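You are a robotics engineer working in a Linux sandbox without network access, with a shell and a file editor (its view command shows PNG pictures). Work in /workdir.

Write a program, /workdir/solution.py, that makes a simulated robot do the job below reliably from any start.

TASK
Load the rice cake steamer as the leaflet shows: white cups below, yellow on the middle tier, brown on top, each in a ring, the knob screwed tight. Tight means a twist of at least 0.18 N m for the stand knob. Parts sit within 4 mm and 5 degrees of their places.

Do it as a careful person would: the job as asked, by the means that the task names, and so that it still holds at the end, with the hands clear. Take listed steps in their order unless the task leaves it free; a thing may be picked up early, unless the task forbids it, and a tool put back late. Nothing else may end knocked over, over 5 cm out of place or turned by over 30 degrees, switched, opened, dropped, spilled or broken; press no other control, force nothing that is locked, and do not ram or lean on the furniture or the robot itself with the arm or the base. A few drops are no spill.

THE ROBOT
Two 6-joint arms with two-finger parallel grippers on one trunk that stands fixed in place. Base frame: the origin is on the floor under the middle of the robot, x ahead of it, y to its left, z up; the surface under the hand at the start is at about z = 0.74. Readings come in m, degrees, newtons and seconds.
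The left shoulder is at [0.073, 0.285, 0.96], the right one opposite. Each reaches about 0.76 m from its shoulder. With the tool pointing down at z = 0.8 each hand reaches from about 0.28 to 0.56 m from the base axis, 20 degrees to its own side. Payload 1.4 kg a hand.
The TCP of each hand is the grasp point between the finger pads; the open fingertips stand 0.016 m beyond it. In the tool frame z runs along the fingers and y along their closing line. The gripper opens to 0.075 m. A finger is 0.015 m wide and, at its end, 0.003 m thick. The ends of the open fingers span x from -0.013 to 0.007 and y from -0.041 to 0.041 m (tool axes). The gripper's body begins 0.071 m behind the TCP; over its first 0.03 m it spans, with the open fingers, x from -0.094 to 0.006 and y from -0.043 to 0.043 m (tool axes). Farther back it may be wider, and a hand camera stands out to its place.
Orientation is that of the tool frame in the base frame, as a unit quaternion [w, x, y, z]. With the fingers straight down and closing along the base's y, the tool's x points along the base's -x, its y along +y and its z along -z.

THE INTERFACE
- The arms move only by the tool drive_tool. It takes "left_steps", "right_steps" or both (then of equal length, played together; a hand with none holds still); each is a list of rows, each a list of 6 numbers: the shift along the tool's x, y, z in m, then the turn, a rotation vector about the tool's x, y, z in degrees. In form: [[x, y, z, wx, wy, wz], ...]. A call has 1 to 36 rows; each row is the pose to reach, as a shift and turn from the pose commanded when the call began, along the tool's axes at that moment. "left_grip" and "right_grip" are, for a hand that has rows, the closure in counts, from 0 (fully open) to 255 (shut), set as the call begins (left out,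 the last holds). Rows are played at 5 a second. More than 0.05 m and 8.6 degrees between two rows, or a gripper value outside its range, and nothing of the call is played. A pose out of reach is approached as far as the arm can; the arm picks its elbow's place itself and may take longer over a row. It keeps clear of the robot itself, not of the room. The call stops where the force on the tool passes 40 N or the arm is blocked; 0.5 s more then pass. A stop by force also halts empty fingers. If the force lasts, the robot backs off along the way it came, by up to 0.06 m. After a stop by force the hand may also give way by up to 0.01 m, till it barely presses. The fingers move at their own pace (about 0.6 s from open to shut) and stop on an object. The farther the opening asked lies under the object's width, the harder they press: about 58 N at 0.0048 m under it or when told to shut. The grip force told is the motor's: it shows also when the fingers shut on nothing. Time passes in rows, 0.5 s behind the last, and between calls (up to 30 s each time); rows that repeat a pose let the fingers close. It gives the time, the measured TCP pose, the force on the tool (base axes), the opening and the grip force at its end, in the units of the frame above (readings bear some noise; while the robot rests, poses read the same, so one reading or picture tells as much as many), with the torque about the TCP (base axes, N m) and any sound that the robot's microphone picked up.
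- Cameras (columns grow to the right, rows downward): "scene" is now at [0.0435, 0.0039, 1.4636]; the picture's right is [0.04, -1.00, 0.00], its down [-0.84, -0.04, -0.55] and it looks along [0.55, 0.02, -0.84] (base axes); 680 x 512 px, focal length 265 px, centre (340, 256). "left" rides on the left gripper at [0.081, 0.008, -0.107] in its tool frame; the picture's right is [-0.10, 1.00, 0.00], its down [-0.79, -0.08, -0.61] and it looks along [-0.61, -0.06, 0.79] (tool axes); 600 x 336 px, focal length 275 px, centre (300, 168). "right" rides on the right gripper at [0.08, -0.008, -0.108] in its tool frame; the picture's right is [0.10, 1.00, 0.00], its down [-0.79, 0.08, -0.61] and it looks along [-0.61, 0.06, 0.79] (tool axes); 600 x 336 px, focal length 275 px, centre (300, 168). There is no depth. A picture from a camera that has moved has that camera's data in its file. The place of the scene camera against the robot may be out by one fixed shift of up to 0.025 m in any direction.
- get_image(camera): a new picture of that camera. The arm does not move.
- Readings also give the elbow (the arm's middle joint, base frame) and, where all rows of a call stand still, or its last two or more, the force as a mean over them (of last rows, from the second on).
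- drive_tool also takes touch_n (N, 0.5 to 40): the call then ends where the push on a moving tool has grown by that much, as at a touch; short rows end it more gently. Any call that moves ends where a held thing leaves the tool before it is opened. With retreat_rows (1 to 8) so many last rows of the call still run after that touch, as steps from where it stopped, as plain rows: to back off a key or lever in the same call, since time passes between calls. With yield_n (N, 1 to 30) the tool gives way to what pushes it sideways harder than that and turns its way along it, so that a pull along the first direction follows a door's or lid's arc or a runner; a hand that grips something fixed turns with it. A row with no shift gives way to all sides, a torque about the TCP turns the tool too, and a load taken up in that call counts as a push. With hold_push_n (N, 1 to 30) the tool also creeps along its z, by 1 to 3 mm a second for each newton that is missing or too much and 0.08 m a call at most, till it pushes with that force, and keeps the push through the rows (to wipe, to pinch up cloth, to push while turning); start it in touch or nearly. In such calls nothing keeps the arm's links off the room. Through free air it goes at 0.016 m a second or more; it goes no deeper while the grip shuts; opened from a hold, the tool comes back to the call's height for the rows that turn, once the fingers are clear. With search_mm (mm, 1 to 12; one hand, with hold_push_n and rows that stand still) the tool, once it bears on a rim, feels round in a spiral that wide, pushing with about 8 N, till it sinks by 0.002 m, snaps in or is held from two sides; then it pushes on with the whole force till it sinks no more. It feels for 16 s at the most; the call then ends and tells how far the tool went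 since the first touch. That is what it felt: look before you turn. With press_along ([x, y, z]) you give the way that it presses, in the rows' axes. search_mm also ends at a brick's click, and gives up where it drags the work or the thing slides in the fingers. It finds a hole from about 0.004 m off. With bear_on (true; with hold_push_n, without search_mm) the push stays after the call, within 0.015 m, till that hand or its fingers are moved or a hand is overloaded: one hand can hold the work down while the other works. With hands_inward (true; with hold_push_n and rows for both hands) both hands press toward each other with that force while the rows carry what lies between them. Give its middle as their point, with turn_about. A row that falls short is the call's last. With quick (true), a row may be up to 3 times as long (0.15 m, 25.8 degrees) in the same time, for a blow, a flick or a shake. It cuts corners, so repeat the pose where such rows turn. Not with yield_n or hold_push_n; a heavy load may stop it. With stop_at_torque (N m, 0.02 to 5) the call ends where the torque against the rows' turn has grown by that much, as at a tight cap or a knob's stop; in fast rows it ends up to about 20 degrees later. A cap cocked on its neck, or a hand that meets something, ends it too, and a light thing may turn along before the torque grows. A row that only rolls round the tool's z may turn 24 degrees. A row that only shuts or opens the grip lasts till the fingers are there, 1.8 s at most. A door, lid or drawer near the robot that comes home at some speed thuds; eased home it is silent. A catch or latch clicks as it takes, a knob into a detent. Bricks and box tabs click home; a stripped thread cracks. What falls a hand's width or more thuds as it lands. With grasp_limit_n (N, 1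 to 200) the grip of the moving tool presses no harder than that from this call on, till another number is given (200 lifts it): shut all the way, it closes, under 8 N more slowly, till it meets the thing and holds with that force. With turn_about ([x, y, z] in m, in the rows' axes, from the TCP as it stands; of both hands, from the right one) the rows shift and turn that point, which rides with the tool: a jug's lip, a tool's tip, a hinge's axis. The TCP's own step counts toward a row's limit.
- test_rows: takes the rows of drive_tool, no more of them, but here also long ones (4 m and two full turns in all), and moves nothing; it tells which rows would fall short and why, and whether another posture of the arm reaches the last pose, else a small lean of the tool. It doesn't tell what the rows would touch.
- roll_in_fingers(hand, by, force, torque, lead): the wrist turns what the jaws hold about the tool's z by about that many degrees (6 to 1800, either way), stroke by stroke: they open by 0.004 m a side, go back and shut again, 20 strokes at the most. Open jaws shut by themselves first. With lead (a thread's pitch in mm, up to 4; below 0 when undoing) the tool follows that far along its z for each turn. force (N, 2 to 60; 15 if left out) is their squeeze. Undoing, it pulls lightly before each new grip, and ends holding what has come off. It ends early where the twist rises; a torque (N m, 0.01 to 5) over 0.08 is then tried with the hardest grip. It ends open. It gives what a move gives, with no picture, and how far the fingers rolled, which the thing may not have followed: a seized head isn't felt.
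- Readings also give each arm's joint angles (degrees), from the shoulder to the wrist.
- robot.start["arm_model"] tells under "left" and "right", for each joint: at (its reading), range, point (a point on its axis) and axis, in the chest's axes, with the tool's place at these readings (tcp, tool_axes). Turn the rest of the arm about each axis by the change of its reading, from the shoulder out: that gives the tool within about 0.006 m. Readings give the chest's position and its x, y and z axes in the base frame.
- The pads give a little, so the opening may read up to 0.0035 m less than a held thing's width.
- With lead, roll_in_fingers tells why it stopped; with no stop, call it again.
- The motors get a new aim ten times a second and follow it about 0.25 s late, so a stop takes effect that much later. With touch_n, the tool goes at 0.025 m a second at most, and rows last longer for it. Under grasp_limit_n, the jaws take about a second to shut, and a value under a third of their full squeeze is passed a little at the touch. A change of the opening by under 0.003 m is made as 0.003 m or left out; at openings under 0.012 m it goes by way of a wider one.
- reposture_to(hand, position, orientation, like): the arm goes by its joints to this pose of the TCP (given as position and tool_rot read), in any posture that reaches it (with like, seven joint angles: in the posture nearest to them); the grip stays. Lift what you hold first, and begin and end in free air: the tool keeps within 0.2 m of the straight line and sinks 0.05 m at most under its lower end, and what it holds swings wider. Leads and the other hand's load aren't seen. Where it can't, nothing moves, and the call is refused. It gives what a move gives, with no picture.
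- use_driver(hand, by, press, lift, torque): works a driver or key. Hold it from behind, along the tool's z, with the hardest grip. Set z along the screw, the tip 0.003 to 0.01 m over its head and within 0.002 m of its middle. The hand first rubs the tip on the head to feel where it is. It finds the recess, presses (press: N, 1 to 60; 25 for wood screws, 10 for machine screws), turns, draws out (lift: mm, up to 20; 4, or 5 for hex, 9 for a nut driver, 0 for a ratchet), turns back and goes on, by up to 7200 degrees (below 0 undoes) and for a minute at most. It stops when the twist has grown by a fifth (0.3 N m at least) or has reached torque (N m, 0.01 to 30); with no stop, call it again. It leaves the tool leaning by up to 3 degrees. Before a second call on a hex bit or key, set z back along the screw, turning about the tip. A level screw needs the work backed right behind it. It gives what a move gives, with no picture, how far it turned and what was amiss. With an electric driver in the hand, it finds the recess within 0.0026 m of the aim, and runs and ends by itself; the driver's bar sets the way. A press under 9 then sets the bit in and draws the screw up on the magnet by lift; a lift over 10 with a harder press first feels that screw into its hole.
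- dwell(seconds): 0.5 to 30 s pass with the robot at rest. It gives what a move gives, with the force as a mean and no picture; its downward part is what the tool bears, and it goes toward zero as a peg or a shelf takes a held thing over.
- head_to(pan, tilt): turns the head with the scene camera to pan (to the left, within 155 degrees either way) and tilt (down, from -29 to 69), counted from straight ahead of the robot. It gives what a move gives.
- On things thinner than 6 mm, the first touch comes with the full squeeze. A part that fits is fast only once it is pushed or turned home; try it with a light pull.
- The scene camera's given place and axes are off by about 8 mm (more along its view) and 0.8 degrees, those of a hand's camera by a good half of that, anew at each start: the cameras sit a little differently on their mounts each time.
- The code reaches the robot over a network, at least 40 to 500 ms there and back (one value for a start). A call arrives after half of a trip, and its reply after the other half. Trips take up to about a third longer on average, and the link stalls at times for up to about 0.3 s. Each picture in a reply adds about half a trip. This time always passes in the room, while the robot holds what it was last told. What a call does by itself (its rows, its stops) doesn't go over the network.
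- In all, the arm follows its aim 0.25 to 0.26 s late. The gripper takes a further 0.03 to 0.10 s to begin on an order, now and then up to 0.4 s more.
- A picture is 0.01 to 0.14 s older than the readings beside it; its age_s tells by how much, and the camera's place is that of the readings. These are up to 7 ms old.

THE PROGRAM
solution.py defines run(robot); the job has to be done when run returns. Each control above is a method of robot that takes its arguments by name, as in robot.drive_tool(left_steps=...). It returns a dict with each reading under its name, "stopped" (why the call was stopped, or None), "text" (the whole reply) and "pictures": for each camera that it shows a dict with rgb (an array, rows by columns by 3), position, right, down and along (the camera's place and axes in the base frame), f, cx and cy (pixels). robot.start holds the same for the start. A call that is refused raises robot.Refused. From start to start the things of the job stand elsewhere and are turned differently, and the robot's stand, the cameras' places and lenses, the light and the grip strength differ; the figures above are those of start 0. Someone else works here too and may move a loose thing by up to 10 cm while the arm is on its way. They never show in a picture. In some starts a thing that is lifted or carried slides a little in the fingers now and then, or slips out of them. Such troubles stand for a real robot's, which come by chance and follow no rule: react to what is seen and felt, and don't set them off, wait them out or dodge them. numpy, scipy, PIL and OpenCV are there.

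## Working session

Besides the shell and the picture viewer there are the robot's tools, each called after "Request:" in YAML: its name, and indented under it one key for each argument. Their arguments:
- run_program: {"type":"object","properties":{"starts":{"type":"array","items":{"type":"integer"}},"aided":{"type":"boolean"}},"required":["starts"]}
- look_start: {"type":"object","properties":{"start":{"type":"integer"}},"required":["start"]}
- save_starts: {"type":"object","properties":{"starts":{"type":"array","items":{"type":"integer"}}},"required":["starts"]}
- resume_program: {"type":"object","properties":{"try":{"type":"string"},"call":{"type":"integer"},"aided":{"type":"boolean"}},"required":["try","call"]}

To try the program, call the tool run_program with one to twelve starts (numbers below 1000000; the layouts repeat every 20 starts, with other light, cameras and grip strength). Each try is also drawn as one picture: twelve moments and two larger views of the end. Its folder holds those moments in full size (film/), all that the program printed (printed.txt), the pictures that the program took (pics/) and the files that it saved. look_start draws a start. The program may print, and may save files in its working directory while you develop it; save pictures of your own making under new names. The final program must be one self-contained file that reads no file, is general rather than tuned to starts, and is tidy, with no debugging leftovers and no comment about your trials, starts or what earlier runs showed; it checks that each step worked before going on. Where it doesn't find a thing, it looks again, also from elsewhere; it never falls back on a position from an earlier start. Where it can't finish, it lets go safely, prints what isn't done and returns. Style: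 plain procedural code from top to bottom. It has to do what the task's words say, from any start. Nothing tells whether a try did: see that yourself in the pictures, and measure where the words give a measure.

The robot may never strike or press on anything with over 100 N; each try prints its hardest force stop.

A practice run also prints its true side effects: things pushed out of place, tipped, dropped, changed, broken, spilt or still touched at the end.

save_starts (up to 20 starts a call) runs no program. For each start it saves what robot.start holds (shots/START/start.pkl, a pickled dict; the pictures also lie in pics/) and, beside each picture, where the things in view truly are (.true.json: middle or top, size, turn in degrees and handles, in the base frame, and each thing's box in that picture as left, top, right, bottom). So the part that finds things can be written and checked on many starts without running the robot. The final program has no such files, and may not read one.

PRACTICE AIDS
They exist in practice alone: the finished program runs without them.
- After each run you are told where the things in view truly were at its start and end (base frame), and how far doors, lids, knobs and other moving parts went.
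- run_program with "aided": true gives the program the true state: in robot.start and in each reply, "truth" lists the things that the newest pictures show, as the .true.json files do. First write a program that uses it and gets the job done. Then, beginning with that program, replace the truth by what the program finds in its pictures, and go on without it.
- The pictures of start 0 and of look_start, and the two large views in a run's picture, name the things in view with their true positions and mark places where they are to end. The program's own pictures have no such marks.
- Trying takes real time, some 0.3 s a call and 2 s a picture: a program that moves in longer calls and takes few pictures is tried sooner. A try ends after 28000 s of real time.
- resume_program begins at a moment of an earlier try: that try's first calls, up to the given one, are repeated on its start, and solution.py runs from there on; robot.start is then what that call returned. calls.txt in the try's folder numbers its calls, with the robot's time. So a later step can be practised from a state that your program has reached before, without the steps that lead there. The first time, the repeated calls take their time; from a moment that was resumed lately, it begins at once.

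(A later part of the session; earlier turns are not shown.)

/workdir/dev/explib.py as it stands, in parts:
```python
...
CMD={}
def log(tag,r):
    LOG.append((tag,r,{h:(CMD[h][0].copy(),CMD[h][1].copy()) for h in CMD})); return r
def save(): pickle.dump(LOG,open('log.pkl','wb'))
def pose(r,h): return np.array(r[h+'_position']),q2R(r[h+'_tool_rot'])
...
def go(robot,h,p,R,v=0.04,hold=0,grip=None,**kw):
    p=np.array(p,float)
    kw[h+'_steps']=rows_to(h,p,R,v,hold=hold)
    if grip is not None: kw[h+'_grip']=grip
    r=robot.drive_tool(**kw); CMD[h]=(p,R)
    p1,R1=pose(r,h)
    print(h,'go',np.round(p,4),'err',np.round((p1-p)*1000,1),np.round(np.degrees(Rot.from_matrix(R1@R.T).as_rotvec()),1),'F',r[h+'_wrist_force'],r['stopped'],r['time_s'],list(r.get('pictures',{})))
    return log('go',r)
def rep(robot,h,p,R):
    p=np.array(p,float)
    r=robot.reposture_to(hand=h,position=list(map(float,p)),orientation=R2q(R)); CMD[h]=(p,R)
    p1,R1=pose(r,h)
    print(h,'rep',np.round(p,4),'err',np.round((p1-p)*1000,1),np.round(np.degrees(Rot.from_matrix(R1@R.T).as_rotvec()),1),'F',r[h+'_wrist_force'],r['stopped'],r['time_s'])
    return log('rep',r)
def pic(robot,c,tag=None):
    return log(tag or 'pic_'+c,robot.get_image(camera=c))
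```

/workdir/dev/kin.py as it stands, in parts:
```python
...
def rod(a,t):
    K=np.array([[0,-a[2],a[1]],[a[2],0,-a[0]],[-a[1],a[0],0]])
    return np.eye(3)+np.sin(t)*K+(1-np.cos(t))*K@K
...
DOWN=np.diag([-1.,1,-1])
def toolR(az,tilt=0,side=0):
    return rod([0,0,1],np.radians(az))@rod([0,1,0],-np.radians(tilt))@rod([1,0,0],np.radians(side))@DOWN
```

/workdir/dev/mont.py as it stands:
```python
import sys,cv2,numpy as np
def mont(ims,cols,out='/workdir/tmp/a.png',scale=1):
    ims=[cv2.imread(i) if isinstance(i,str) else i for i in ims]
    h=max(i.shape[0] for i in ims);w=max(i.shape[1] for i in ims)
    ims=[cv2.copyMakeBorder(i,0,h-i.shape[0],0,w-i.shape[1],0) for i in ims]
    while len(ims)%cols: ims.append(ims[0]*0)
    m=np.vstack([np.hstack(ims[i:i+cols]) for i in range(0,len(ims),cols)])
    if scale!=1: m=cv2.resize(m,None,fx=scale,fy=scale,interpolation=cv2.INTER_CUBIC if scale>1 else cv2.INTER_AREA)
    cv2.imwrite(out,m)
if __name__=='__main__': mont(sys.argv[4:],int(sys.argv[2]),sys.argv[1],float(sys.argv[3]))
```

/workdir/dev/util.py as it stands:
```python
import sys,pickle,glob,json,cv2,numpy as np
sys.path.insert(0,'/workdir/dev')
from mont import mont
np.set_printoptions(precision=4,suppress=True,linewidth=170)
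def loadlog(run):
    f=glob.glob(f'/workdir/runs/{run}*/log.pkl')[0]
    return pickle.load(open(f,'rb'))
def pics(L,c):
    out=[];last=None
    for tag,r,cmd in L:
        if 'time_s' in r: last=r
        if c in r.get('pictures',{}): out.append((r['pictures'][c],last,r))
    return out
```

View /workdir/tmp/a.png

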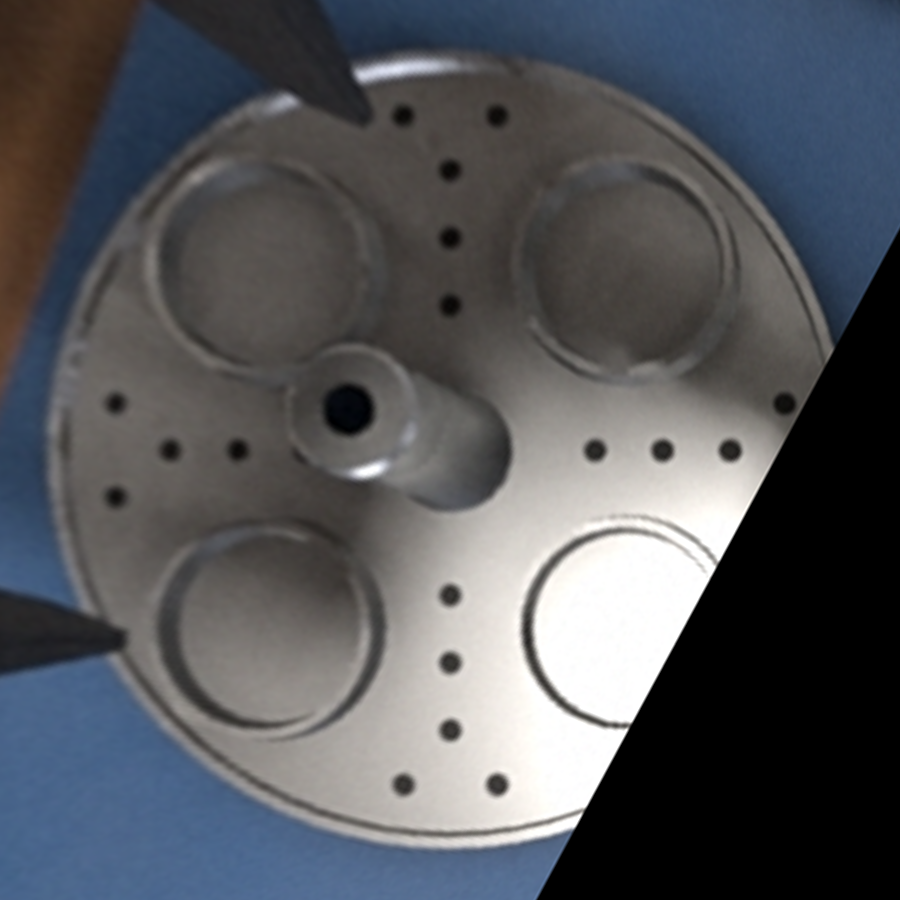

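```bash
cd /workdir; cat > dev/vis0.py <<'E'
import numpy as np, cv2
from kin import rod
def rv(w):
    t=np.linalg.norm(w)
    return np.eye(3) if t<1e-12 else rod(np.asarray(w)/t,t)
def rvec(R): return cv2.Rodrigues(R)[0][:,0]
SPOKE=[(.030,0),(.044,0),(.058,0),(.070,8),(.070,-8)]
HOLES=np.array([[r*np.cos(np.radians(a+90*k)),r*np.sin(np.radians(a+90*k)),0] for k in range(4) for r,a in SPOKE])
def view(p):
    R=np.array([p['right'],p['down'],p['along']],float).T
    u,_,v=np.linalg.svd(R)
    return dict(rgb=p['rgb'],p=np.array(p['position'],float),R=u@v,f=p['f'],c=np.array([p['cx']-.5,p['cy']-.5]))
def project(v,P):
    q=(np.asarray(P)-v['p'])@v['R']
    return v['f']*q[...,:2]/np.maximum(q[...,2:],1e-3)+v['c']
def rays(v,uv):
    d=(np.asarray(uv,float)-v['c'])/v['f']
    return np.concatenate([d,np.ones(d.shape[:-1]+(1,))],-1)@v['R'].T
def on_plane(v,uv,p,n=(0,0,1)):
    d=rays(v,uv)
    return v['p']+d*(np.dot(p-v['p'],n)/(d@np.asarray(n,float)))[...,None]
def flatten(v,img,p,R,half,step):
    g=np.arange(-half,half+step/2,step)
    X,Y=np.meshgrid(g,g)
    uv=project(v,p+X[...,None]*R[:,0]+Y[...,None]*R[:,1]).astype(np.float32)
    return cv2.remap(img,uv[...,0],uv[...,1],cv2.INTER_LINEAR,borderValue=0),g
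def dark_spots(v,p,R,half):
    step=0.0006
    img=v['rgb'].astype(np.float32)+4
    flat,g=flatten(v,img,p,R,half,step)
    grey=flat.mean(2)
    inside=cv2.erode((grey>0).astype(np.uint8),np.ones((9,9),np.uint8))>0
    soft=cv2.GaussianBlur(grey,(0,0),1.2)
    back=cv2.morphologyEx(soft,cv2.MORPH_CLOSE,cv2.getStructuringElement(cv2.MORPH_ELLIPSE,(17,17)))
    dip=1-soft/np.maximum(back,1)
    peak=cv2.GaussianBlur(dip,(0,0),2)
    ys,xs=np.nonzero((peak==cv2.dilate(peak,np.ones((11,11),np.uint8)))&(peak>0.1)&inside)
    out=[]
    yy,xx=np.mgrid[-9:10,-9:10]
    rr=np.hypot(xx,yy)
    for y,x in zip(ys,xs):
        if min(x,y)<10 or max(x,y)>len(g)-11: continue
        w=soft[y-9:y+10,x-9:x+10]
        rim=(rr>7)&(rr<9.5)
        A=np.c_[np.ones(rim.sum()),xx[rim],yy[rim]]
        k=np.linalg.lstsq(A,w[rim],rcond=None)[0]
        d=1-w/np.maximum(k[0]+k[1]*xx+k[2]*yy,1)
        top=d[rr<2.5].mean()
        if top<0.12 or np.percentile(d[rim],92)>0.5*top: continue
        m=np.clip(d-0.4*top,0,0.5*top)*(rr<7.5)
        out.append([g[x]+step*(m*xx).sum()/m.sum(),g[y]+step*(m*yy).sum()/m.sum()])
    out=np.array(out).reshape(-1,2)
    return out,project(v,p+out@R[:,:2].T)
def pose_jac(v,p,R,X):
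    a=X@R.T
    q=(a+p-v['p'])@v['R']
    uv=v['f']*q[:,:2]/q[:,2:]+v['c']
    D=np.zeros((len(X),2,3));D[:,0,0]=D[:,1,1]=1;D[:,:,2]=-q[:,:2]/q[:,2:]
    D=(D*(v['f']/q[:,2])[:,None,None])@v['R'].T
    return uv,np.concatenate([D,np.cross(a[:,None,:],D)],2)
def fit_pose(v,X,uv,p,R,p0,n0,sig,px=0.25):
    for _ in range(6):
        pr,Jm=pose_jac(v,p,R,X)
        r=(uv-pr)/px
        w=1/np.sqrt(1+(r**2).sum(1)/9) if _>2 else np.ones(len(X))
        A=(Jm*w[:,None,None]).reshape(-1,6)/px
        n=R[:,2]
        P=np.zeros((6,6));P[:3,:3]=np.eye(3)/sig[0];P[3:,3:]=(np.eye(3)-np.outer(n,n))/sig[1]
        A=np.vstack([A,P]);b=np.r_[(r*w[:,None]).ravel(),(p0-p)/sig[0],np.cross(n,n0)/sig[1]]
        C=np.linalg.inv(A.T@A+1e-6*np.eye(6));d=C@A.T@b
        p=p+d[:3];R=rv(d[3:])@R
    return p,R,C
def grow_match(v,spots,pairs,p,R,p0,n0,sig):
    for _ in range(8):
        hs,ss=list(pairs),list(pairs.values())
        p,R,C=fit_pose(v,HOLES[hs],spots[ss],p,R,p0,n0,sig)
        pr,Jm=pose_jac(v,p,R,HOLES)
        S=Jm@C@Jm.transpose(0,2,1)+0.3**2*np.eye(2)
        d=spots[None]-pr[:,None]
        m2=np.einsum('hsi,hij,hsj->hs',d,np.linalg.inv(S),d)
        ok=[h for h in np.argsort(np.linalg.det(S)) if m2[h].min()<12]
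        fresh=[h for h in ok if h not in pairs][:max(2,len(pairs)//2)]
        new={h:int(m2[h].argmin()) for h in ok if h in pairs or h in fresh}
        if new==pairs or len(new)<3: break
        pairs=new
    return pairs,p,R,C
def find_plate(v,p0,R0=np.eye(3),reach=0.05,sig=(0.03,0.09),least=7):
    p0=np.array(p0,float)
    xy,spots=dark_spots(v,p0,R0,0.08+reach)
    if len(xy)<least: return None
    D=np.linalg.norm(xy[:,None]-xy[None],axis=2)
    seeds=[]
    for a,b in zip(*np.nonzero((D>0.019)&(D<0.039))):
        e=xy[b]-xy[a];mid=np.linalg.norm(xy-(xy[a]+xy[b])/2,axis=1)
        c=xy[a]-e*30/28
        if mid.min()<0.0015 and np.linalg.norm(c)<reach+0.02:
            t=np.arctan2(e[1],e[0])
            guess=c+HOLES[:,:2]@rod([0,0,1],t)[:2,:2].T*D[a,b]/0.028
            near=np.linalg.norm(guess[:,None]-xy[None],axis=2).min(1)
            seeds.append((-np.exp(-near/0.005).sum(),a,int(mid.argmin()),b,c,t))
    best=None
    for _,a,m,b,c,t in sorted(seeds,key=lambda s:s[0])[:8]:
        got=grow_match(v,spots,{0:a,1:m,2:b},p0+R0[:,:2]@c,R0@rod([0,0,1],t),p0,R0[:,2],sig)
        if best is None or len(got[0])>len(best[0]): best=got
        if len(best[0])>=10: break
    if best is None or len(best[0])<5: return None
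    _,p,R,C=best
    xy,spots=dark_spots(v,p,R,0.08)
    if not len(xy): return None
    D=np.linalg.norm(HOLES[:,None,:2]-xy[None],axis=2)
    pairs={h:int(D[h].argmin()) for h in range(20) if D[h].min()<0.001}
    if len(pairs)<4: return None
    pairs,p,R,C=grow_match(v,spots,pairs,p,R,p0,R0[:,2],sig)
    if len(pairs)<least: return None
    err=project(v,p+HOLES[list(pairs)]@R.T)-spots[list(pairs.values())]
    return dict(p=p,R=R,C=C,n=len(pairs),rms=float(np.sqrt((err**2).mean())),holes=list(pairs),uv=spots[list(pairs.values())])
E
cat > dev/t1.py <<'E'
from util import *
from vis0 import *
import time
T={'stand':([0.365,0.053,0.768],-90),'t1':([0.42,0.253,0.753],-70),'t2':([0.27,0.388,0.753],-50)}
for run in ['003','004']:
    L=loadlog(run)
    for c in ['scene','left','right']:
        for i,(p,l,r) in enumerate(pics(L,c)):
            v=view(p)
            for n,(P,yaw) in T.items():
                t=time.time();g=find_plate(v,P)
                if g:
                    y=np.degrees(np.arctan2(g['R'][1,0],g['R'][0,0]))
                    print(run,c,i,n,g['n'],'%.2f'%g['rms'],((g['p']-P)*1000).round(1),np.degrees(np.cross([0,0,1],g['R'][:,2]))[:2].round(1),round((y-yaw+45)%90-45,1),(np.sqrt(np.diag(g['C']))*1000).round(1),'%.2fs'%(time.time()-t))
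E
cd dev; python3 t1.py
```

```text
003 scene 0 stand 11 0.05 [ 23.7 -10.   15.2] [ 0.3 -0.3] 0.4 [ 1.2  0.2  2.2 12.8 14.6  6. ] 0.08s
003 scene 0 t1 19 0.07 [ 22.9 -10.1  13.3] [-0.2 -0.6] 0.3 [1.4 0.8 2.3 7.7 7.8 3.4] 0.09s
003 scene 0 t2 10 0.06 [ 23.2 -10.    9.5] [-0.4 -1. ] 0.1 [ 2.7  2.9  6.  28.1 27.  12.9] 0.05s
003 scene 1 stand 17 0.07 [ 24.6 -11.2  15.4] [-0.1 -0.4] 0.2 [ 1.1  0.2  2.2  9.8 10.9  3.6] 0.07s
003 scene 1 t1 19 0.07 [ 24.5 -11.1  12.1] [-0.1 -0.7] 0.2 [1.3 0.8 2.3 8.1 8.2 3.4] 0.08s
003 scene 1 t2 19 0.05 [ 24.2 -11.5   9.7] [-0.2 -0.8] 0.1 [0.7 1.  1.9 7.3 7.3 2.8] 0.07s
003 left 0 stand 16 0.03 [ -8.5  -1.8 -10.1] [-2.2  4.4] 2.5 [0.3 0.1 0.6 4.7 6.1 1.8] 0.07s
003 left 0 t1 19 0.05 [-18.7  -0.7 -24.3] [-2.2  4.4] 2.4 [0.4 0.4 0.7 3.3 3.5 1.6] 0.07s
003 left 4 stand 10 0.02 [ 10.8 -11.4   9.1] [-3.7  2.2] 2.4 [ 0.3  0.9  1.2 11.1  7.8  2.8] 0.06s
003 left 4 t1 17 0.05 [  1.6 -11.1  -9.1] [-3.7  2.3] 2.4 [0.1 0.1 0.4 6.4 5.9 1.6] 0.07s
003 left 5 stand 10 0.04 [13.4 -8.7  8.6] [-3.7  2. ] 2.4 [0.3 0.8 0.8 8.1 5.5 2.3] 0.06s
003 left 5 t1 18 0.08 [ 4.1 -8.1 -9.1] [-3.7  2.1] 2.4 [0.1 0.1 0.3 4.2 4.1 1.2] 0.07s
003 left 6 t1 17 0.03 [ 5.5 -5.4 -9.3] [-3.7  2.1] 2.4 [0.1 0.1 0.2 3.2 3.2 1.1] 0.07s
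003 left 7 stand 19 0.04 [-1.3 -8.6 -7. ] [-2.6  3.9] 2.3 [0.2 0.2 0.3 2.9 2.8 1.5] 0.08s
003 left 7 t1 12 0.03 [-10.9  -7.6 -22.2] [-2.6  4. ] 2.2 [0.3 0.1 0.6 3.5 4.4 1.1] 0.07s
003 left 8 t1 10 0.06 [ -2.7  -0.6 -24. ] [-2.9  3.6] 2.9 [0.5 0.1 0.5 3.4 2.4 1.8] 0.08s
003 left 9 stand 10 0.05 [ -2.3  -1.  -15.1] [-1.4  4.8] 2.2 [0.2 0.1 0.2 2.2 3.5 2. ] 0.09s
003 right 0 stand 19 0.03 [10.3  3.9  8.2] [-0.2 -3.4] 0.4 [0.3 0.5 0.6 3.3 3.3 1.8] 0.08s
004 scene 0 stand 11 0.05 [ 23.7 -10.   15.2] [ 0.3 -0.3] 0.4 [ 1.2  0.2  2.2 12.8 14.6  6. ] 0.10s
004 scene 0 t1 19 0.07 [ 22.9 -10.1  13.3] [-0.2 -0.6] 0.3 [1.4 0.8 2.3 7.7 7.8 3.4] 0.08s
004 scene 0 t2 10 0.06 [ 23.2 -10.    9.5] [-0.4 -1. ] 0.1 [ 2.7  2.9  6.  28.1 27.  12.9] 0.06s
004 scene 1 stand 18 0.12 [ 24.  -10.1  14.7] [-0.2 -0.6] 0.2 [ 1.1  0.2  2.1  9.3 10.   3.6] 0.08s
004 scene 1 t1 14 0.07 [23.9 -9.5 11.5] [ 0.2 -0.7] 0.3 [ 2.4  1.5  4.1 11.9  9.9  3.5] 0.07s
004 scene 1 t2 15 0.06 [ 22.8 -10.4  10.4] [-0.2 -0.8] 0.2 [ 1.2  1.6  3.1  9.2 10.3  3.4] 0.07s
004 scene 2 stand 15 0.04 [ 23.8 -10.   14.9] [ 0.1 -0.8] 0.3 [ 1.2  0.2  2.1 10.5 14.8  4.7] 0.08s
004 scene 2 t1 19 0.07 [ 22.8 -10.1  13.3] [-0.2 -0.6] 0.3 [1.4 0.8 2.3 7.7 7.8 3.4] 0.08s
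004 scene 2 t2 12 0.06 [ 22.5 -10.6  10.9] [-0.3 -0.5] 0.3 [ 1.4  1.7  3.3 12.2 13.2  5.4] 0.08s
004 scene 3 stand 19 0.15 [ 23.6 -10.2  15.3] [-0.3 -0.8] 0.1 [1.1 0.2 2.1 9.1 9.5 3.4] 0.08s
004 scene 3 t1 13 0.07 [24.1 -9.2 10.8] [ 0.3 -0.5] 0.3 [ 2.4  1.5  4.2 12.3 10.2  3.6] 0.09s
004 scene 3 t2 19 0.06 [ 22.7 -10.4  10.5] [-0.2 -0.8] 0.2 [0.8 1.1 2.1 7.3 7.3 3.1] 0.09s
004 scene 4 stand 19 0.17 [ 23.8 -10.1  15.1] [-0.2 -0.7] 0.1 [1.1 0.2 2.1 9.1 9.6 3.4] 0.08s
004 scene 4 t1 18 0.07 [ 22.9 -10.1  13.3] [-0.2 -0.6] 0.3 [1.4 0.8 2.3 8.  8.3 3.7] 0.07s
004 scene 4 t2 13 0.06 [ 22.7 -10.5  10.8] [-0.2 -0.7] 0.2 [ 1.4  1.8  3.6 10.7 12.   4. ] 0.06s
004 left 0 stand 16 0.03 [ -8.5  -1.8 -10.1] [-2.2  4.4] 2.5 [0.3 0.1 0.6 4.7 6.1 1.8] 0.05s
004 left 0 t1 19 0.05 [-18.7  -0.7 -24.3] [-2.2  4.4] 2.4 [0.4 0.4 0.7 3.3 3.5 1.6] 0.05s
004 left 1 t1 13 0.05 [  0.7 -10.1  -6.2] [-3.4  2.3] 2.9 [0.1 0.1 0.4 7.7 8.8 1.3] 0.05s
004 left 2 t1 8 0.02 [ 8.7 -3.8 -4.1] [-2.9  1.6] 3.5 [0.3 0.8 1.2 9.8 6.9 4.1] 0.06s
004 left 2 t2 10 0.04 [  0.4 -13.4  -6.2] [-2.7  1.3] 3.6 [ 0.1  0.1  1.3 14.6 31.2  2.2] 0.06s
004 left 3 stand 15 0.12 [  1.6 -17.8   5.6] [-3.4  3. ] 0.1 [0.3 0.6 0.3 2.3 2.6 2.1] 0.06s
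004 left 3 t1 15 0.03 [  0.3 -19.8 -12.5] [-3.5  3. ] -0.0 [0.3 0.2 0.3 2.3 2.  1.6] 0.07s
004 left 4 stand 9 0.06 [  2.6 -12.4   8.6] [-3.2  2.8] 2.6 [0.2 0.8 0.3 2.4 2.8 1.7] 0.07s
004 left 5 stand 17 0.07 [ -6.6 -12.   -2.7] [-2.7  4.3] 1.8 [0.1 0.2 0.1 1.4 1.3 0.9] 0.06s
004 left 6 stand 13 0.04 [ -3.2 -15.5  -2.8] [-2.5  3.9] -0.0 [0.3 0.4 0.5 3.4 3.3 2.2] 0.05s
004 left 7 stand 18 0.03 [-9.1 -9.4 -4.8] [-2.2  4.2] 2.1 [0.1 0.1 0.4 5.6 6.  1.6] 0.05s
004 left 8 stand 17 0.16 [ 12.2 -10.7  12.2] [-3.7  1.6] 0.0 [0.2 0.4 0.1 1.6 1.9 1.3] 0.07s
004 left 8 t1 20 0.05 [ 11.1 -11.9  -5.4] [-3.8  1.6] 0.1 [0.2 0.1 0.2 1.7 1.6 1.3] 0.13s
004 right 0 stand 19 0.03 [10.3  3.9  8.2] [-0.2 -3.4] 0.4 [0.3 0.5 0.6 3.3 3.3 1.8] 0.07s
```

```bash
cd /workdir; cat > dev/kin2.py <<'E'
def Rx(t): return rod([1,0,0],t)
def Ry(t): return rod([0,1,0],t)
def Rz(t): return rod([0,0,1],t)
BASE={'left':np.array([0.06,0.3,0.96]),'right':np.array([0.06,-0.3,0.96])}
def FK(h,a):
    a=np.radians(a)
    R1=Rz(a[0]);R4=R1@Ry(a[1]+a[2]+a[3]-np.pi);R=R4@Rx(a[4])@Rz(a[5])@DOWN
    W=BASE[h]+R1@(np.array([0.02+0.264*np.sin(a[1]),0,0.264*np.cos(a[1])])+Ry(a[1]+a[2]-np.pi/2)@[0.245,0,0.06])+R4@[0,0,-0.074]
    return W+R@[0.044,0,0.1664],R
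def IK(h,p,R):
    W=p-R@[0.044,0,0.1664]-BASE[h]
    a1=np.arctan2(W[1],W[0]);M=Rz(-a1)@R@DOWN
    pit=np.arctan2(M[0,2],M[2,2]);a5=-np.arcsin(M[1,2]);a6=np.arctan2(M[1,0],M[1,1])
    r=np.hypot(W[0],W[1])-0.02+0.074*np.sin(pit);z=W[2]+0.074*np.cos(pit)
    l1=.264;l2=np.hypot(.245,.06);c=(r*r+z*z-l1*l1-l2*l2)/(2*l1*l2)
    if abs(c)>1: return None
    e=np.arccos(c);a2=np.arctan2(r,z)-np.arctan2(l2*np.sin(e),l1+l2*np.cos(e));a3=e+np.arctan2(.06,.245)
    return np.degrees([a1,a2,a3,pit+np.pi-a2-a3,a5,a6])
E
cat > dev/e3.py <<'E'
def run(robot):
    s=robot.start
    for h in ('left','right'): CMD[h]=pose(s,h)
    log('start',s)
    rng=np.random.default_rng(0)
    rep(robot,'right',[0.2,-0.55,1.0],toolR(-60))
    rep(robot,'left',[0.36,0.3,0.87],toolR(0,10))
    for g in (0,60,120,180,220,255,0):
        go(robot,'left',[0.36,0.3,0.87],toolR(0,10),hold=4,grip=g); pic(robot,'left','grip')
    a0=IK('left',np.array([0.38,0.27,0.86]),toolR(0,10))
    a=a0.copy()
    for i in range(50):
        if i%10==0: a=a0+rng.uniform(-1,1,6)*[10,5,5,8,8,30]
        else: a=a+rng.uniform(-1,1,6)*np.array([1,1,1,3,3,3])*rng.choice([0.3,1])
        go(robot,'left',*FK('left',a),hold=3)
        if i%10<2:
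            log('dwell',robot.dwell(seconds=1)); log('dwell',robot.dwell(seconds=3))
        if i<30: pic(robot,'left','small')
    go(robot,'left',[0.3,0.3,0.97],toolR(0,10))
    n=0
    while n<40:
        az=rng.uniform(-120,120);tilt=rng.uniform(-25,30);side=rng.uniform(-15,15)
        c=[[0.42,0.253],[0.27,0.388],[0.365,0.053]][rng.integers(3)]
        z=rng.uniform(0.83,0.93) if c[1]>0.1 else 0.97
        R=toolR(az,tilt,side)
        d=R@[-0.3,0,0.95];cam=R@[0.08,0,-0.107]
        p=np.r_[c,0.755]+d*(z+cam[2]-0.755)/d[2]-cam
        a=IK('left',p,R)
        if a is None or abs(a[3])>85 or abs(a[5])>113 or p[0]<0.27 or p[0]>0.45 or (z<0.96 and p[1]<0.22): continue
        n+=1
        pc,Rc=CMD['left']
        if pc[2]<0.96 and (z>0.96): go(robot,'left',[pc[0]*.8,pc[1],0.97],Rc)
        if pc[2]>0.96 and (z<0.96): go(robot,'left',[p[0]*.9,p[1],0.96],R)
        go(robot,'left',p,R,hold=3); pic(robot,'left','big')
    save()
E
cat dev/kin.py dev/kin2.py dev/explib.py dev/e3.py > solution.py; python3 -c "
exec(open('solution.py').read())
s=pickle.load(open('shots/3/start.pkl','rb'))
for h in ('left','right'):
    a=IK(h,*pose(s,h));print(a,s[h+'_joint angles'],FK(h,a)[0],pose(s,h)[0])
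a=[20,30,70,50,25,60];print(IK('left',*FK('left',a)))"
```

```text
[-42.31415702  12.83396266  88.7364392   78.08881187   0.30652182
  41.62570434] [42.3, 12.8, 0.0, 88.8, 78.1, 90.4, 41.7] [0.2622 0.0776 0.9863] [0.2622 0.0776 0.9863]
[-40.54211315   5.07435049  90.14938808  84.64190506  -0.33653413
  39.85496663] [-40.6, 5.0, 0.0, 90.2, 84.6, 90.4, -39.9] [ 0.2383 -0.4909  1.0201] [ 0.2383 -0.4909  1.0201]
[20. 30. 70. 50. 25. 60.]
```

Request:
run_program:
  starts: [2]

```text
start 2: the program ran to its end; ended at 290 s after 210 calls; force stops 0; side effects: none; picture: runs/005_start2/film.png
truly, at the start (base frame, m): steamer stand middle [0.365, 0.053, 0.829], turned -90.0 degrees; white batter cup middle [0.232, -0.249, 0.764], turned -62.0 degrees; white batter cup middle [0.224, 0.08, 0.764], turned -98.0 degrees; white batter cup middle [0.44, -0.172, 0.764], turned 90.0 degrees; white batter cup middle [0.446, -0.275, 0.764], turned -169.0 degrees; steamer tier middle [0.42, 0.253, 0.771], turned -70.0 degrees; yellow batter cup middle [0.472, -0.363, 0.764], turned -91.0 degrees; yellow batter cup middle [0.345, -0.332, 0.764], turned 90.0 degrees; yellow batter cup middle [0.344, -0.404, 0.754], turned 22.0 degrees; yellow batter cup middle [0.348, -0.228, 0.764], turned 132.0 degrees; steamer tier middle [0.27, 0.388, 0.771], turned -50.0 degrees; brown batter cup middle [0.213, -0.367, 0.764], turned -13.0 degrees; brown batter cup middle [0.316, -0.118, 0.764], turned 178.0 degrees; brown batter cup middle [0.47, -0.093, 0.764], turned 175.0 degrees; brown batter cup middle [0.21, -0.167, 0.764], turned -144.0 degrees; stand knob middle [0.236, 0.182, 0.762], turned -102.0 degrees
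truly, at the end (base frame, m): steamer stand middle [0.377, 0.03, 0.829], turned -84.0 degrees; white batter cup middle [0.232, -0.249, 0.764], turned -62.0 degrees; white batter cup middle [0.224, 0.08, 0.764], turned -98.0 degrees; white batter cup middle [0.44, -0.172, 0.764], turned 90.0 degrees; white batter cup middle [0.446, -0.275, 0.764], turned -169.0 degrees; steamer tier middle [0.42, 0.253, 0.771], turned -70.0 degrees; yellow batter cup middle [0.472, -0.363, 0.764], turned -91.0 degrees; yellow batter cup middle [0.345, -0.332, 0.764], turned 90.0 degrees; yellow batter cup middle [0.344, -0.404, 0.754], turned 22.0 degrees; yellow batter cup middle [0.348, -0.228, 0.764], turned 132.0 degrees; steamer tier middle [0.27, 0.388, 0.771], turned -50.0 degrees; brown batter cup middle [0.213, -0.367, 0.764], turned -13.0 degrees; brown batter cup middle [0.316, -0.118, 0.764], turned 178.0 degrees; brown batter cup middle [0.47, -0.093, 0.764], turned 175.0 degrees; brown batter cup middle [0.21, -0.167, 0.764], turned -144.0 degrees; stand knob middle [0.236, 0.182, 0.762], turned -102.0 degrees
 -9.1  -7.4 -77.8] F [1.1, -1.2, 1.0] None 231.0 []
left go [0.3439 0.2334 0.9234] err [-135.7 -103.2   35.6] [ -7.5  -8.2 -79. ] F [0.7, -1.4, 0.9] None 233.4 []
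left go [0.4087 0.2559 0.8483] err [-169.8 -190.7   40.3] [ -7.6  -7.3 -77.2] F [-0.6, 1.4, -0.5] None 235.4 []
left go [0.2833 0.4068 0.8734] err [  79.7 -196.8   18.8] [ -9.   -8.7 -77.5] F [-1.8, -0.1, -1.1] None 237.8 []
left go [0.397  0.2382 0.9017] err [-171.8 -164.    42.8] [ -9.   -7.4 -78.9] F [1.3, -2.1, 0.8] None 242.4 []
left go [0.3736 0.2399 0.856 ] err [-150.4 -150.9   39.3] [ -7.9  -7.5 -77.6] F [0.7, -0.7, 0.5] None 245.6 []
left go [0.2989 0.2399 0.97  ] err [-84.6 -56.4  20.7] [ -7.2  -9.4 -76. ] F [-0.6, -0.1, -0.8] None 247.2 []
left go [0.3129 0.0255 0.97  ] err [-317.3  106.9   29. ] [ -8.3  -7.3 -78.9] F [-0.2, 0.5, -2.3] None 249.7 []
left go [0.3862 0.2631 0.96  ] err [-141.3 -160.    38.5] [ -7.2  -8.4 -75.4] F [-0.1, 1.0, -0.8] None 252.3 []
left go [0.4291 0.2631 0.8571] err [-171.1 -225.8   56.7] [ -8.2  -9.3 -78.8] F [0.8, 0.1, 0.1] None 254.2 []
left go [0.4133 0.2347 0.8656] err [-183.7 -187.3   44.7] [-12.   -1.2 -63.5] F [0.7, -2.3, 0.6] None 256.2 []
left go [0.3307 0.2347 0.97  ] err [-103.7 -179.6  -40.5] [-12.9  -3.3 -63.9] F [0.3, -0.7, 0.2] None 257.2 []
left go [0.3059 0.0622 0.97  ] err [-247.9  -41.8  -25.4] [-11.1  -1.6 -64.6] F [0.8, 1.6, -1.2] None 260.9 []
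left go [0.3881 0.1138 0.97  ] err [-246.7 -150.   -19.1] [-11.2  -3.7 -65. ] F [-1.5, 2.3, -1.3] None 264.0 []
left go [0.3993 0.2635 0.96  ] err [-124.3 -252.1  -42.3] [-12.8  -2.  -65.8] F [0.5, 0.2, -0.3] None 267.1 []
left go [0.4437 0.2635 0.876 ] err [-154.3 -300.8  -25.7] [-12.   -2.1 -64.5] F [-2.1, 2.2, -0.6] None 268.9 []
left go [0.4306 0.2349 0.919 ] err [-165.3 -270.3  -33.2] [-11.6  -1.3 -63.3] F [1.4, -1.7, 0.5] None 271.6 []
left go [0.3445 0.2349 0.97  ] err [-112.  -189.6  -41.4] [-11.9  -2.7 -63.6] F [1.3, -2.5, 0.3] None 273.0 []
left go [0.3515 0.0693 0.97  ] err [-257.1  -90.2  -21.6] [-10.8  -0.9 -53.6] F [0.1, -1.9, 0.6] None 277.6 []
left go [0.3622 0.276  0.96  ] err [ -90.3 -189.4  -45. ] [-10.4  -3.5 -56.5] F [0.0, 0.1, 0.9] None 281.9 []
left go [0.4025 0.276  0.905 ] err [-118.8 -225.5  -42.1] [-11.   -1.5 -54.9] F [-0.5, 1.4, -0.7] None 283.5 []
left go [0.2753 0.4364 0.9215] err [  68.9 -216.3  -85.8] [-11.4   1.  -43.1] F [1.1, -0.8, -1.0] None 287.3 []
left go [0.4064 0.275  0.8764] err [ -95.4 -263.4  -41.5] [-11.1   1.3 -45.6] F [-0.1, 0.8, 0.3] None 290.0 []
```

```bash
cd /workdir; grep -n "" runs/005_start2/printed.txt | sed -n '3,9p;60,80p' | cut -c1-150; python3 - <<'E'
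import sys;sys.path.insert(0,'/workdir/dev')
from util import *
exec(open('solution.py').read())
L=loadlog('005')
for i,(t,r,c) in enumerate(L):
    if t=='go':
        p,R=pose(r,'left')
        if np.linalg.norm(p-c['left'][0])>0.025:
            print(i,[l for l in r['text'].split('\n') if not l.startswith(('right','chest','head'))],list(r)[:3]);break
E
```

```text
3:left go [0.36 0.3  0.87] err [ 0.3  1.2 -2.7] [0.5 1.1 0.7] F [2.0, -0.6, -0.4] None 4.7 []
4:left go [0.36 0.3  0.87] err [ 0.2  1.5 -2.7] [0.5 1.1 0.7] F [2.4, -0.4, -0.5] None 6.7 []
5:left go [0.36 0.3  0.87] err [ 0.1  1.2 -2.7] [0.5 1.1 0.6] F [3.2, -0.1, 0.6] None 8.8 []
6:left go [0.36 0.3  0.87] err [ 0.   1.2 -2.7] [0.5 1.1 0.6] F [1.8, 0.0, 0.5] None 10.8 []
7:left go [0.36 0.3  0.87] err [-0.1  1.1 -2.7] [0.5 1.1 0.6] F [3.0, -0.3, 0.0] None 12.8 []
8:left go [0.36 0.3  0.87] err [-0.2  1.4 -2.7] [0.5 1.1 0.6] F [2.8, 1.1, 0.2] None 14.8 []
9:left go [0.36 0.3  0.87] err [-0.3  1.5 -2.8] [0.5 1.1 0.6] F [2.2, 0.3, -0.2] None 17.1 []
60:left go [0.3  0.3  0.97] err [ 1.3  3.9 -7.3] [ 1.2 -0.6 -0.8] F [-0.9, 0.4, -1.8] None 153.0 []
61:left go [0.3978 0.1259 0.97  ] err [-1.1  4.   2.7] [ 0.5 -0.6  0.7] F [-2.9, 0.9, -1.5] None 156.9 []
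62:left go [0.2454 0.4355 0.96  ] err [4.1 0.8 0.1] [ 0.2 -0.7  2.1] F [1.1, 1.2, 1.5] None 159.5 []
63:left go [0.2727 0.4355 0.9244] err [-0.6  1.   5.9] [ 0.3 -1.1 -0. ] F [0.3, 0.7, 1.1] None 161.2 []
64:left go [0.4455 0.2489 0.8463] err [-1.5 -2.6  3.2] [-0.8 -0.5 -0.6] F [-3.5, 1.3, -0.1] None 164.0 []
65:left go [0.3807 0.248  0.8452] err [-2.   0.9 -3.1] [-0.1  0.9 -0.9] F [1.9, 1.2, -0.3] None 167.3 []
66:left go [0.3748 0.2664 0.9016] err [-5.2  2.  -0.6] [ 0.9 -0.4 -0.6] F [-2.3, 0.0, 0.1] None 169.9 []
67:left go [0.397  0.2636 0.9122] err [-4.1  0.8 -2.8] [ 0.9  0.1 -0.8] F [-2.1, -0.5, -0.5] None 173.3 []
68:left go [0.4356 0.2693 0.8318] err [-5.7  1.7  2.2] [0.2 0.3 0.9] F [-2.4, -0.4, 0.2] None 176.8 []
69:left go [0.2834 0.4054 0.8944] err [ 3.  -0.4 -2.3] [-0.5 -0.2  0.6] F [1.2, 0.7, 0.1] None 179.4 []
70:left go [0.2267 0.4054 0.97  ] err [ 1.9 -2.2 -7. ] [-0.7  0.2  0.7] F [0.4, -0.8, -0.2] None 180.9 []
71:left go [0.3833 0.1075 0.97  ] err [-5.9  0.9  5.1] [ 0.9 -0.4 -0.9] F [-1.3, 0.1, 0.0] None 183.9 []
72:left go [0.371 0.294 0.96 ] err [ 0.2 -4.3 -3.3] [-0.7  1.3  1.8] F [1.5, 0.2, -0.2] None 186.3 []
73:left go [0.4122 0.294  0.9245] err [-5.7 -3.   2. ] [-0.6  0.6  0.4] F [-3.2, 0.6, -0.1] None 187.9 []
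74:left go [0.394  0.2867 0.8691] err [-2.2  3.  -3.6] [0.7 1.1 0.8] F [1.8, -0.6, -1.4] None 191.5 []
75:left go [0.3152 0.2867 0.97  ] err [ 4.1  2.8 -6.6] [ 0.8 -0.5  0.6] F [-0.4, -0.3, -0.3] None 193.1 []
76:left go [0.394  0.1544 0.97  ] err [0.3 4.2 1.2] [ 0.6 -0.7 -0.6] F [-2.5, -0.1, -1.3] None 195.2 []
77:left go [0.2661 0.3527 0.96  ] err [ 2.1 -4.4  0. ] [-1.6  1.4 -1.2] F [1.5, -0.2, 0.5] None 197.8 []
78:left go [0.2956 0.3527 0.8395] err [ 3.6 -3.4  2.9] [-1.  -0.5 -0.4] F [-0.4, -0.3, 0.8] None 199.8 []
79:left go [0.2365 0.3527 0.97  ] err [ 4.6 -2.6 -4.1] [-0.9 -0.8 -0.3] F [-1.2, 0.3, -1.7] None 201.5 []
80:left go [0.3141 0.077  0.97  ] err [-2.   5.3 -0.1] [ 0.8 -0.3  0.8] F [-1.6, 2.6, -0.8] None 205.1 []
152 ['time_s: 207.1', 'left_position: [0.3314, 0.1291, 0.9687]', 'left_tool_rot: [0.1, 0.967, 0.194, 0.131]', 'left_wrist_force: [0.4, -1.0, 0.4]', 'left_torque: [0.04, 0.03, 0.04]', 'left_opening: 0.0747', 'left_finger_force: 0.1', 'left_joint angles: [41.9, -10.2, 0.0, 121.5, 50.4, 95.1, -116.2]', 'left_elbow: [0.04, 0.3179, 1.2199]', 'left hand out of reach, approached as far as the arm can: row 6 (row 6: joint 6 at its end (1 is at the shoulder); short by 0.014 m and 9.0 degrees)', "left joints allow a turn about the tool's z of: [0.0, -250.0]"] ['stopped', 'text', 'time_s']
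```

```bash
cd /workdir; cp solution.py dev/explore_all.py; cat > dev/t2.py <<'E'
from util import *
from explore_all import *
L=loadlog('005')
prev=None
for i,(t,r,c) in enumerate(L[:152]):
    if t in('go','dwell') and i>16:
        ac=IK('left',*c['left']);ar=np.array(r['left_joint angles'])[J]*[-1,1,1,1,1,1]-[0,0,0,0,90,0]
        if prev is not None and (i<62 or i>118): print(t[:2],'dc',' '.join('%6.2f'%x for x in ac-prev[0]),' dr',' '.join('%6.1f'%x for x in ar-prev[1]),' lag',' '.join('%5.2f'%x for x in ac-ar))
        prev=(ac,ar)
E
cd dev; python3 t2.py
```

```text
dw dc   0.00   0.00   0.00   0.00   0.00   0.00  dr   -0.1    0.0   -0.1    0.0    0.0    0.0  lag -0.09  0.58 -0.70 -0.47  0.60  0.61
dw dc   0.00   0.00   0.00   0.00   0.00   0.00  dr    0.0    0.0    0.0    0.0    0.1    0.0  lag -0.09  0.58 -0.70 -0.47  0.50  0.61
go dc   0.06   0.14   0.03   0.78   0.57  -0.90  dr    0.1    0.0   -0.1    0.0    0.1   -0.1  lag -0.12  0.71 -0.57  0.32  0.97 -0.18
dw dc   0.00   0.00   0.00   0.00   0.00   0.00  dr    0.0    0.0    0.0    0.0    0.0    0.0  lag -0.12  0.71 -0.57  0.32  0.97 -0.18
dw dc   0.00   0.00   0.00   0.00   0.00   0.00  dr    0.0    0.1    0.0    0.0    0.0    0.0  lag -0.12  0.61 -0.57  0.32  0.97 -0.18
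go dc  -0.93   0.46  -0.65   2.18   0.25  -1.20  dr   -0.6    0.0   -0.1    1.5    0.3   -1.0  lag -0.46  1.07 -1.12  1.00  0.92 -0.38
go dc  -0.15  -0.94  -0.75   1.02   0.88   0.69  dr   -0.2    0.0   -1.0    1.5    1.0    0.0  lag -0.41  0.13 -0.87  0.52  0.80  0.31
go dc   0.30   0.29   0.11   0.27   0.34  -0.20  dr    0.1    0.0    0.0    0.0    0.3    0.0  lag -0.21  0.42 -0.76  0.79  0.84  0.11
go dc  -0.22   0.13   0.02  -0.34  -0.03   0.70  dr   -0.1    0.0    0.0    0.0    0.0    0.1  lag -0.33  0.55 -0.75  0.45  0.82  0.71
go dc  -0.28   0.14  -0.36   0.57  -0.97  -0.65  dr   -0.2    0.0   -0.1    0.4   -0.1    0.0  lag -0.42  0.69 -1.00  0.61 -0.06  0.06
go dc   0.23  -0.16   0.07  -0.75   0.60   0.52  dr    0.0    0.0    0.0    0.0    0.1    0.1  lag -0.18  0.53 -0.93 -0.13  0.44  0.48
go dc   0.23  -0.26  -0.10  -0.63  -0.09   0.53  dr    0.2    0.0   -0.1    0.0    0.0    0.3  lag -0.16  0.27 -0.93 -0.76  0.35  0.71
go dc  -0.54  -0.90  -0.19  -1.81  -2.46   0.48  dr   -0.4    0.0    0.0   -1.8   -1.3    0.4  lag -0.29 -0.63 -1.12 -0.77 -0.80  0.79
go dc   2.01   0.40  10.83   4.28 -10.42 -17.00  dr    1.2   -0.8    8.4    3.8  -10.6  -15.2  lag  0.51  0.57  1.31 -0.29 -0.62 -1.01
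dw dc   0.00   0.00   0.00   0.00   0.00   0.00  dr    0.0    0.0    0.0    0.0    0.0   -0.1  lag  0.51  0.57  1.31 -0.29 -0.62 -0.91
dw dc   0.00   0.00   0.00   0.00   0.00   0.00  dr    0.0    0.0    0.1    0.0    0.0    0.0  lag  0.51  0.57  1.21 -0.29 -0.62 -0.91
go dc   0.26  -0.04   0.27  -0.00  -0.13   0.22  dr    0.3    0.0    0.6    0.0   -0.1    0.0  lag  0.47  0.54  0.88 -0.29 -0.66 -0.69
dw dc   0.00   0.00   0.00   0.00   0.00   0.00  dr    0.0    0.0    0.0    0.0    0.0    0.0  lag  0.47  0.54  0.88 -0.29 -0.66 -0.69
dw dc   0.00   0.00   0.00   0.00   0.00   0.00  dr    0.1    0.0    0.1    0.0    0.0    0.0  lag  0.37  0.54  0.78 -0.29 -0.66 -0.69
go dc   0.30   0.27  -0.02   0.46  -0.00   0.05  dr    0.2    0.1    0.1    0.0   -0.1    0.0  lag  0.47  0.71  0.66  0.17 -0.56 -0.64
go dc  -0.17   0.47   0.42   2.59  -2.31   1.37  dr    0.1    0.8    0.0    2.6   -2.3    0.0  lag  0.20  0.38  1.08  0.17 -0.57  0.74
go dc   0.26   0.28  -0.29   0.65   0.87   0.82  dr    0.2    0.2    0.0    0.7    0.1    1.0  lag  0.25  0.46  0.79  0.12  0.19  0.56
go dc   0.28   0.23   0.19  -0.04  -0.48   0.54  dr    0.2    0.4    0.0    0.0    0.0    0.4  lag  0.34  0.29  0.99  0.09 -0.29  0.70
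go dc   0.85  -0.47   0.08  -0.34   2.59  -2.76  dr    0.7    0.0    0.1   -0.1    1.6   -1.1  lag  0.48 -0.18  0.96 -0.16  0.70 -0.95
go dc   0.23  -0.94   0.44  -2.90   1.55   0.08  dr    0.1   -0.1    0.4   -2.5    1.6   -0.1  lag  0.61 -1.02  1.00 -0.56  0.65 -0.78
go dc   0.86  -0.87   0.68  -2.60  -0.93  -0.42  dr    1.0   -0.1    0.3   -2.2   -0.1   -0.6  lag  0.47 -1.79  1.38 -0.96 -0.19 -0.59
go dc  60.42 -33.51  42.95  -2.04   4.45 -39.40  dr   60.1  -32.3   41.8   -2.7    3.2  -37.9  lag  0.16 -0.18  0.28  0.99  0.54 -2.11
go dc  -3.28   6.06   2.34  -8.97  -0.46   3.30  dr   -2.7    4.6    2.4   -7.5   -0.1    0.6  lag -0.41  1.28  0.22 -0.47  0.18  0.58
go dc -39.25  45.31 -44.06   2.42   0.99  44.80  dr  -39.8   45.4  -42.7    1.4    0.5   44.8  lag  0.13  1.19 -1.14  0.54  0.67  0.58
go dc  -4.75 -42.83  66.14 -65.96  16.22  54.25  dr   -4.2  -41.2   65.0  -65.1   15.9   53.9  lag -0.41 -0.44 -0.00 -0.32  0.99  0.93
go dc  13.67   2.69 -21.12  33.35 -12.19  31.38  dr   13.2    1.0  -19.7   32.6  -10.5   31.6  lag  0.06  1.25 -1.42  0.43 -0.70  0.70
go dc   4.58   2.09  -3.06   9.21  -0.65  71.46  dr    4.4    2.8   -3.4    9.2   -0.4   71.5  lag  0.24  0.54 -1.08  0.44 -0.95  0.66
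go dc  -3.69  26.87 -20.13  -2.29  -0.61 -72.90  dr   -3.2   26.2  -19.7   -1.9   -1.4  -71.6  lag -0.24  1.21 -1.51  0.05 -0.16 -0.63
go dc  22.29 -22.65  18.64  14.90   1.67 -54.38  dr   22.2  -20.7   16.8   14.6    0.9  -54.5  lag -0.16 -0.74  0.33  0.36  0.61 -0.51
go dc   4.97 -14.42  -1.79  16.60   0.64  -4.95  dr    4.7  -14.5   -0.5   15.6    0.6   -4.6  lag  0.12 -0.67 -0.96  1.35  0.66 -0.86
go dc -43.46  28.33 -29.68  -3.38 -16.56 109.46  dr  -43.9   26.4  -30.4   -1.1  -15.0  108.3  lag  0.55  1.26 -0.25 -0.92 -0.91  0.30
go dc  21.77  -6.80   7.22  -1.48   6.96 -71.50  dr   22.1   -4.7    6.9   -2.4    5.5  -69.1  lag  0.22 -0.84  0.08  0.00  0.56 -2.10
go dc  -0.62  10.10  -6.42  -3.83  -0.02   0.64  dr   -0.5    8.2   -5.0   -3.7    0.1   -1.0  lag  0.10  1.06 -1.35 -0.13  0.44 -0.46
go dc  -4.96 -21.05  40.29 -34.49  -5.99 -76.52  dr   -4.8  -19.3   38.8  -34.2   -4.7  -76.4  lag -0.06 -0.69  0.14 -0.42 -0.85 -0.58
go dc   0.15 -22.87  -2.12  25.04  -0.04  -0.16  dr    0.2  -23.1   -0.7   22.3   -0.1   -0.4  lag -0.11 -0.46 -1.28  2.33 -0.79 -0.34
go dc -20.69  42.03 -47.48  20.90  -0.38  18.30  dr  -20.6   40.9  -48.2   23.0   -0.3   17.2  lag -0.19  0.67 -0.56  0.23 -0.87  0.76
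go dc  16.67 -26.29  40.56  -8.09  37.44  37.31  dr   16.2  -24.5   38.7   -6.8   35.0   36.8  lag  0.28 -1.12  1.31 -1.07  1.56  1.27
go dc   0.34  16.77  10.03 -26.91   0.05  -0.36  dr    0.4   15.2   10.7  -27.5    0.8    0.6  lag  0.22  0.45  0.64 -0.48  0.81  0.31
go dc  -0.77 -23.52  -5.82  29.57  -0.11   0.80  dr   -0.7  -22.7   -5.0   27.7    0.0    1.0  lag  0.15 -0.36 -0.18  1.39  0.70  0.11
go dc -50.40  12.72 -14.55 -16.88  -4.54 -45.39  dr  -50.3   11.9  -14.0  -15.1   -3.0  -44.4  lag  0.05  0.46 -0.73 -0.39 -0.84 -0.88
```

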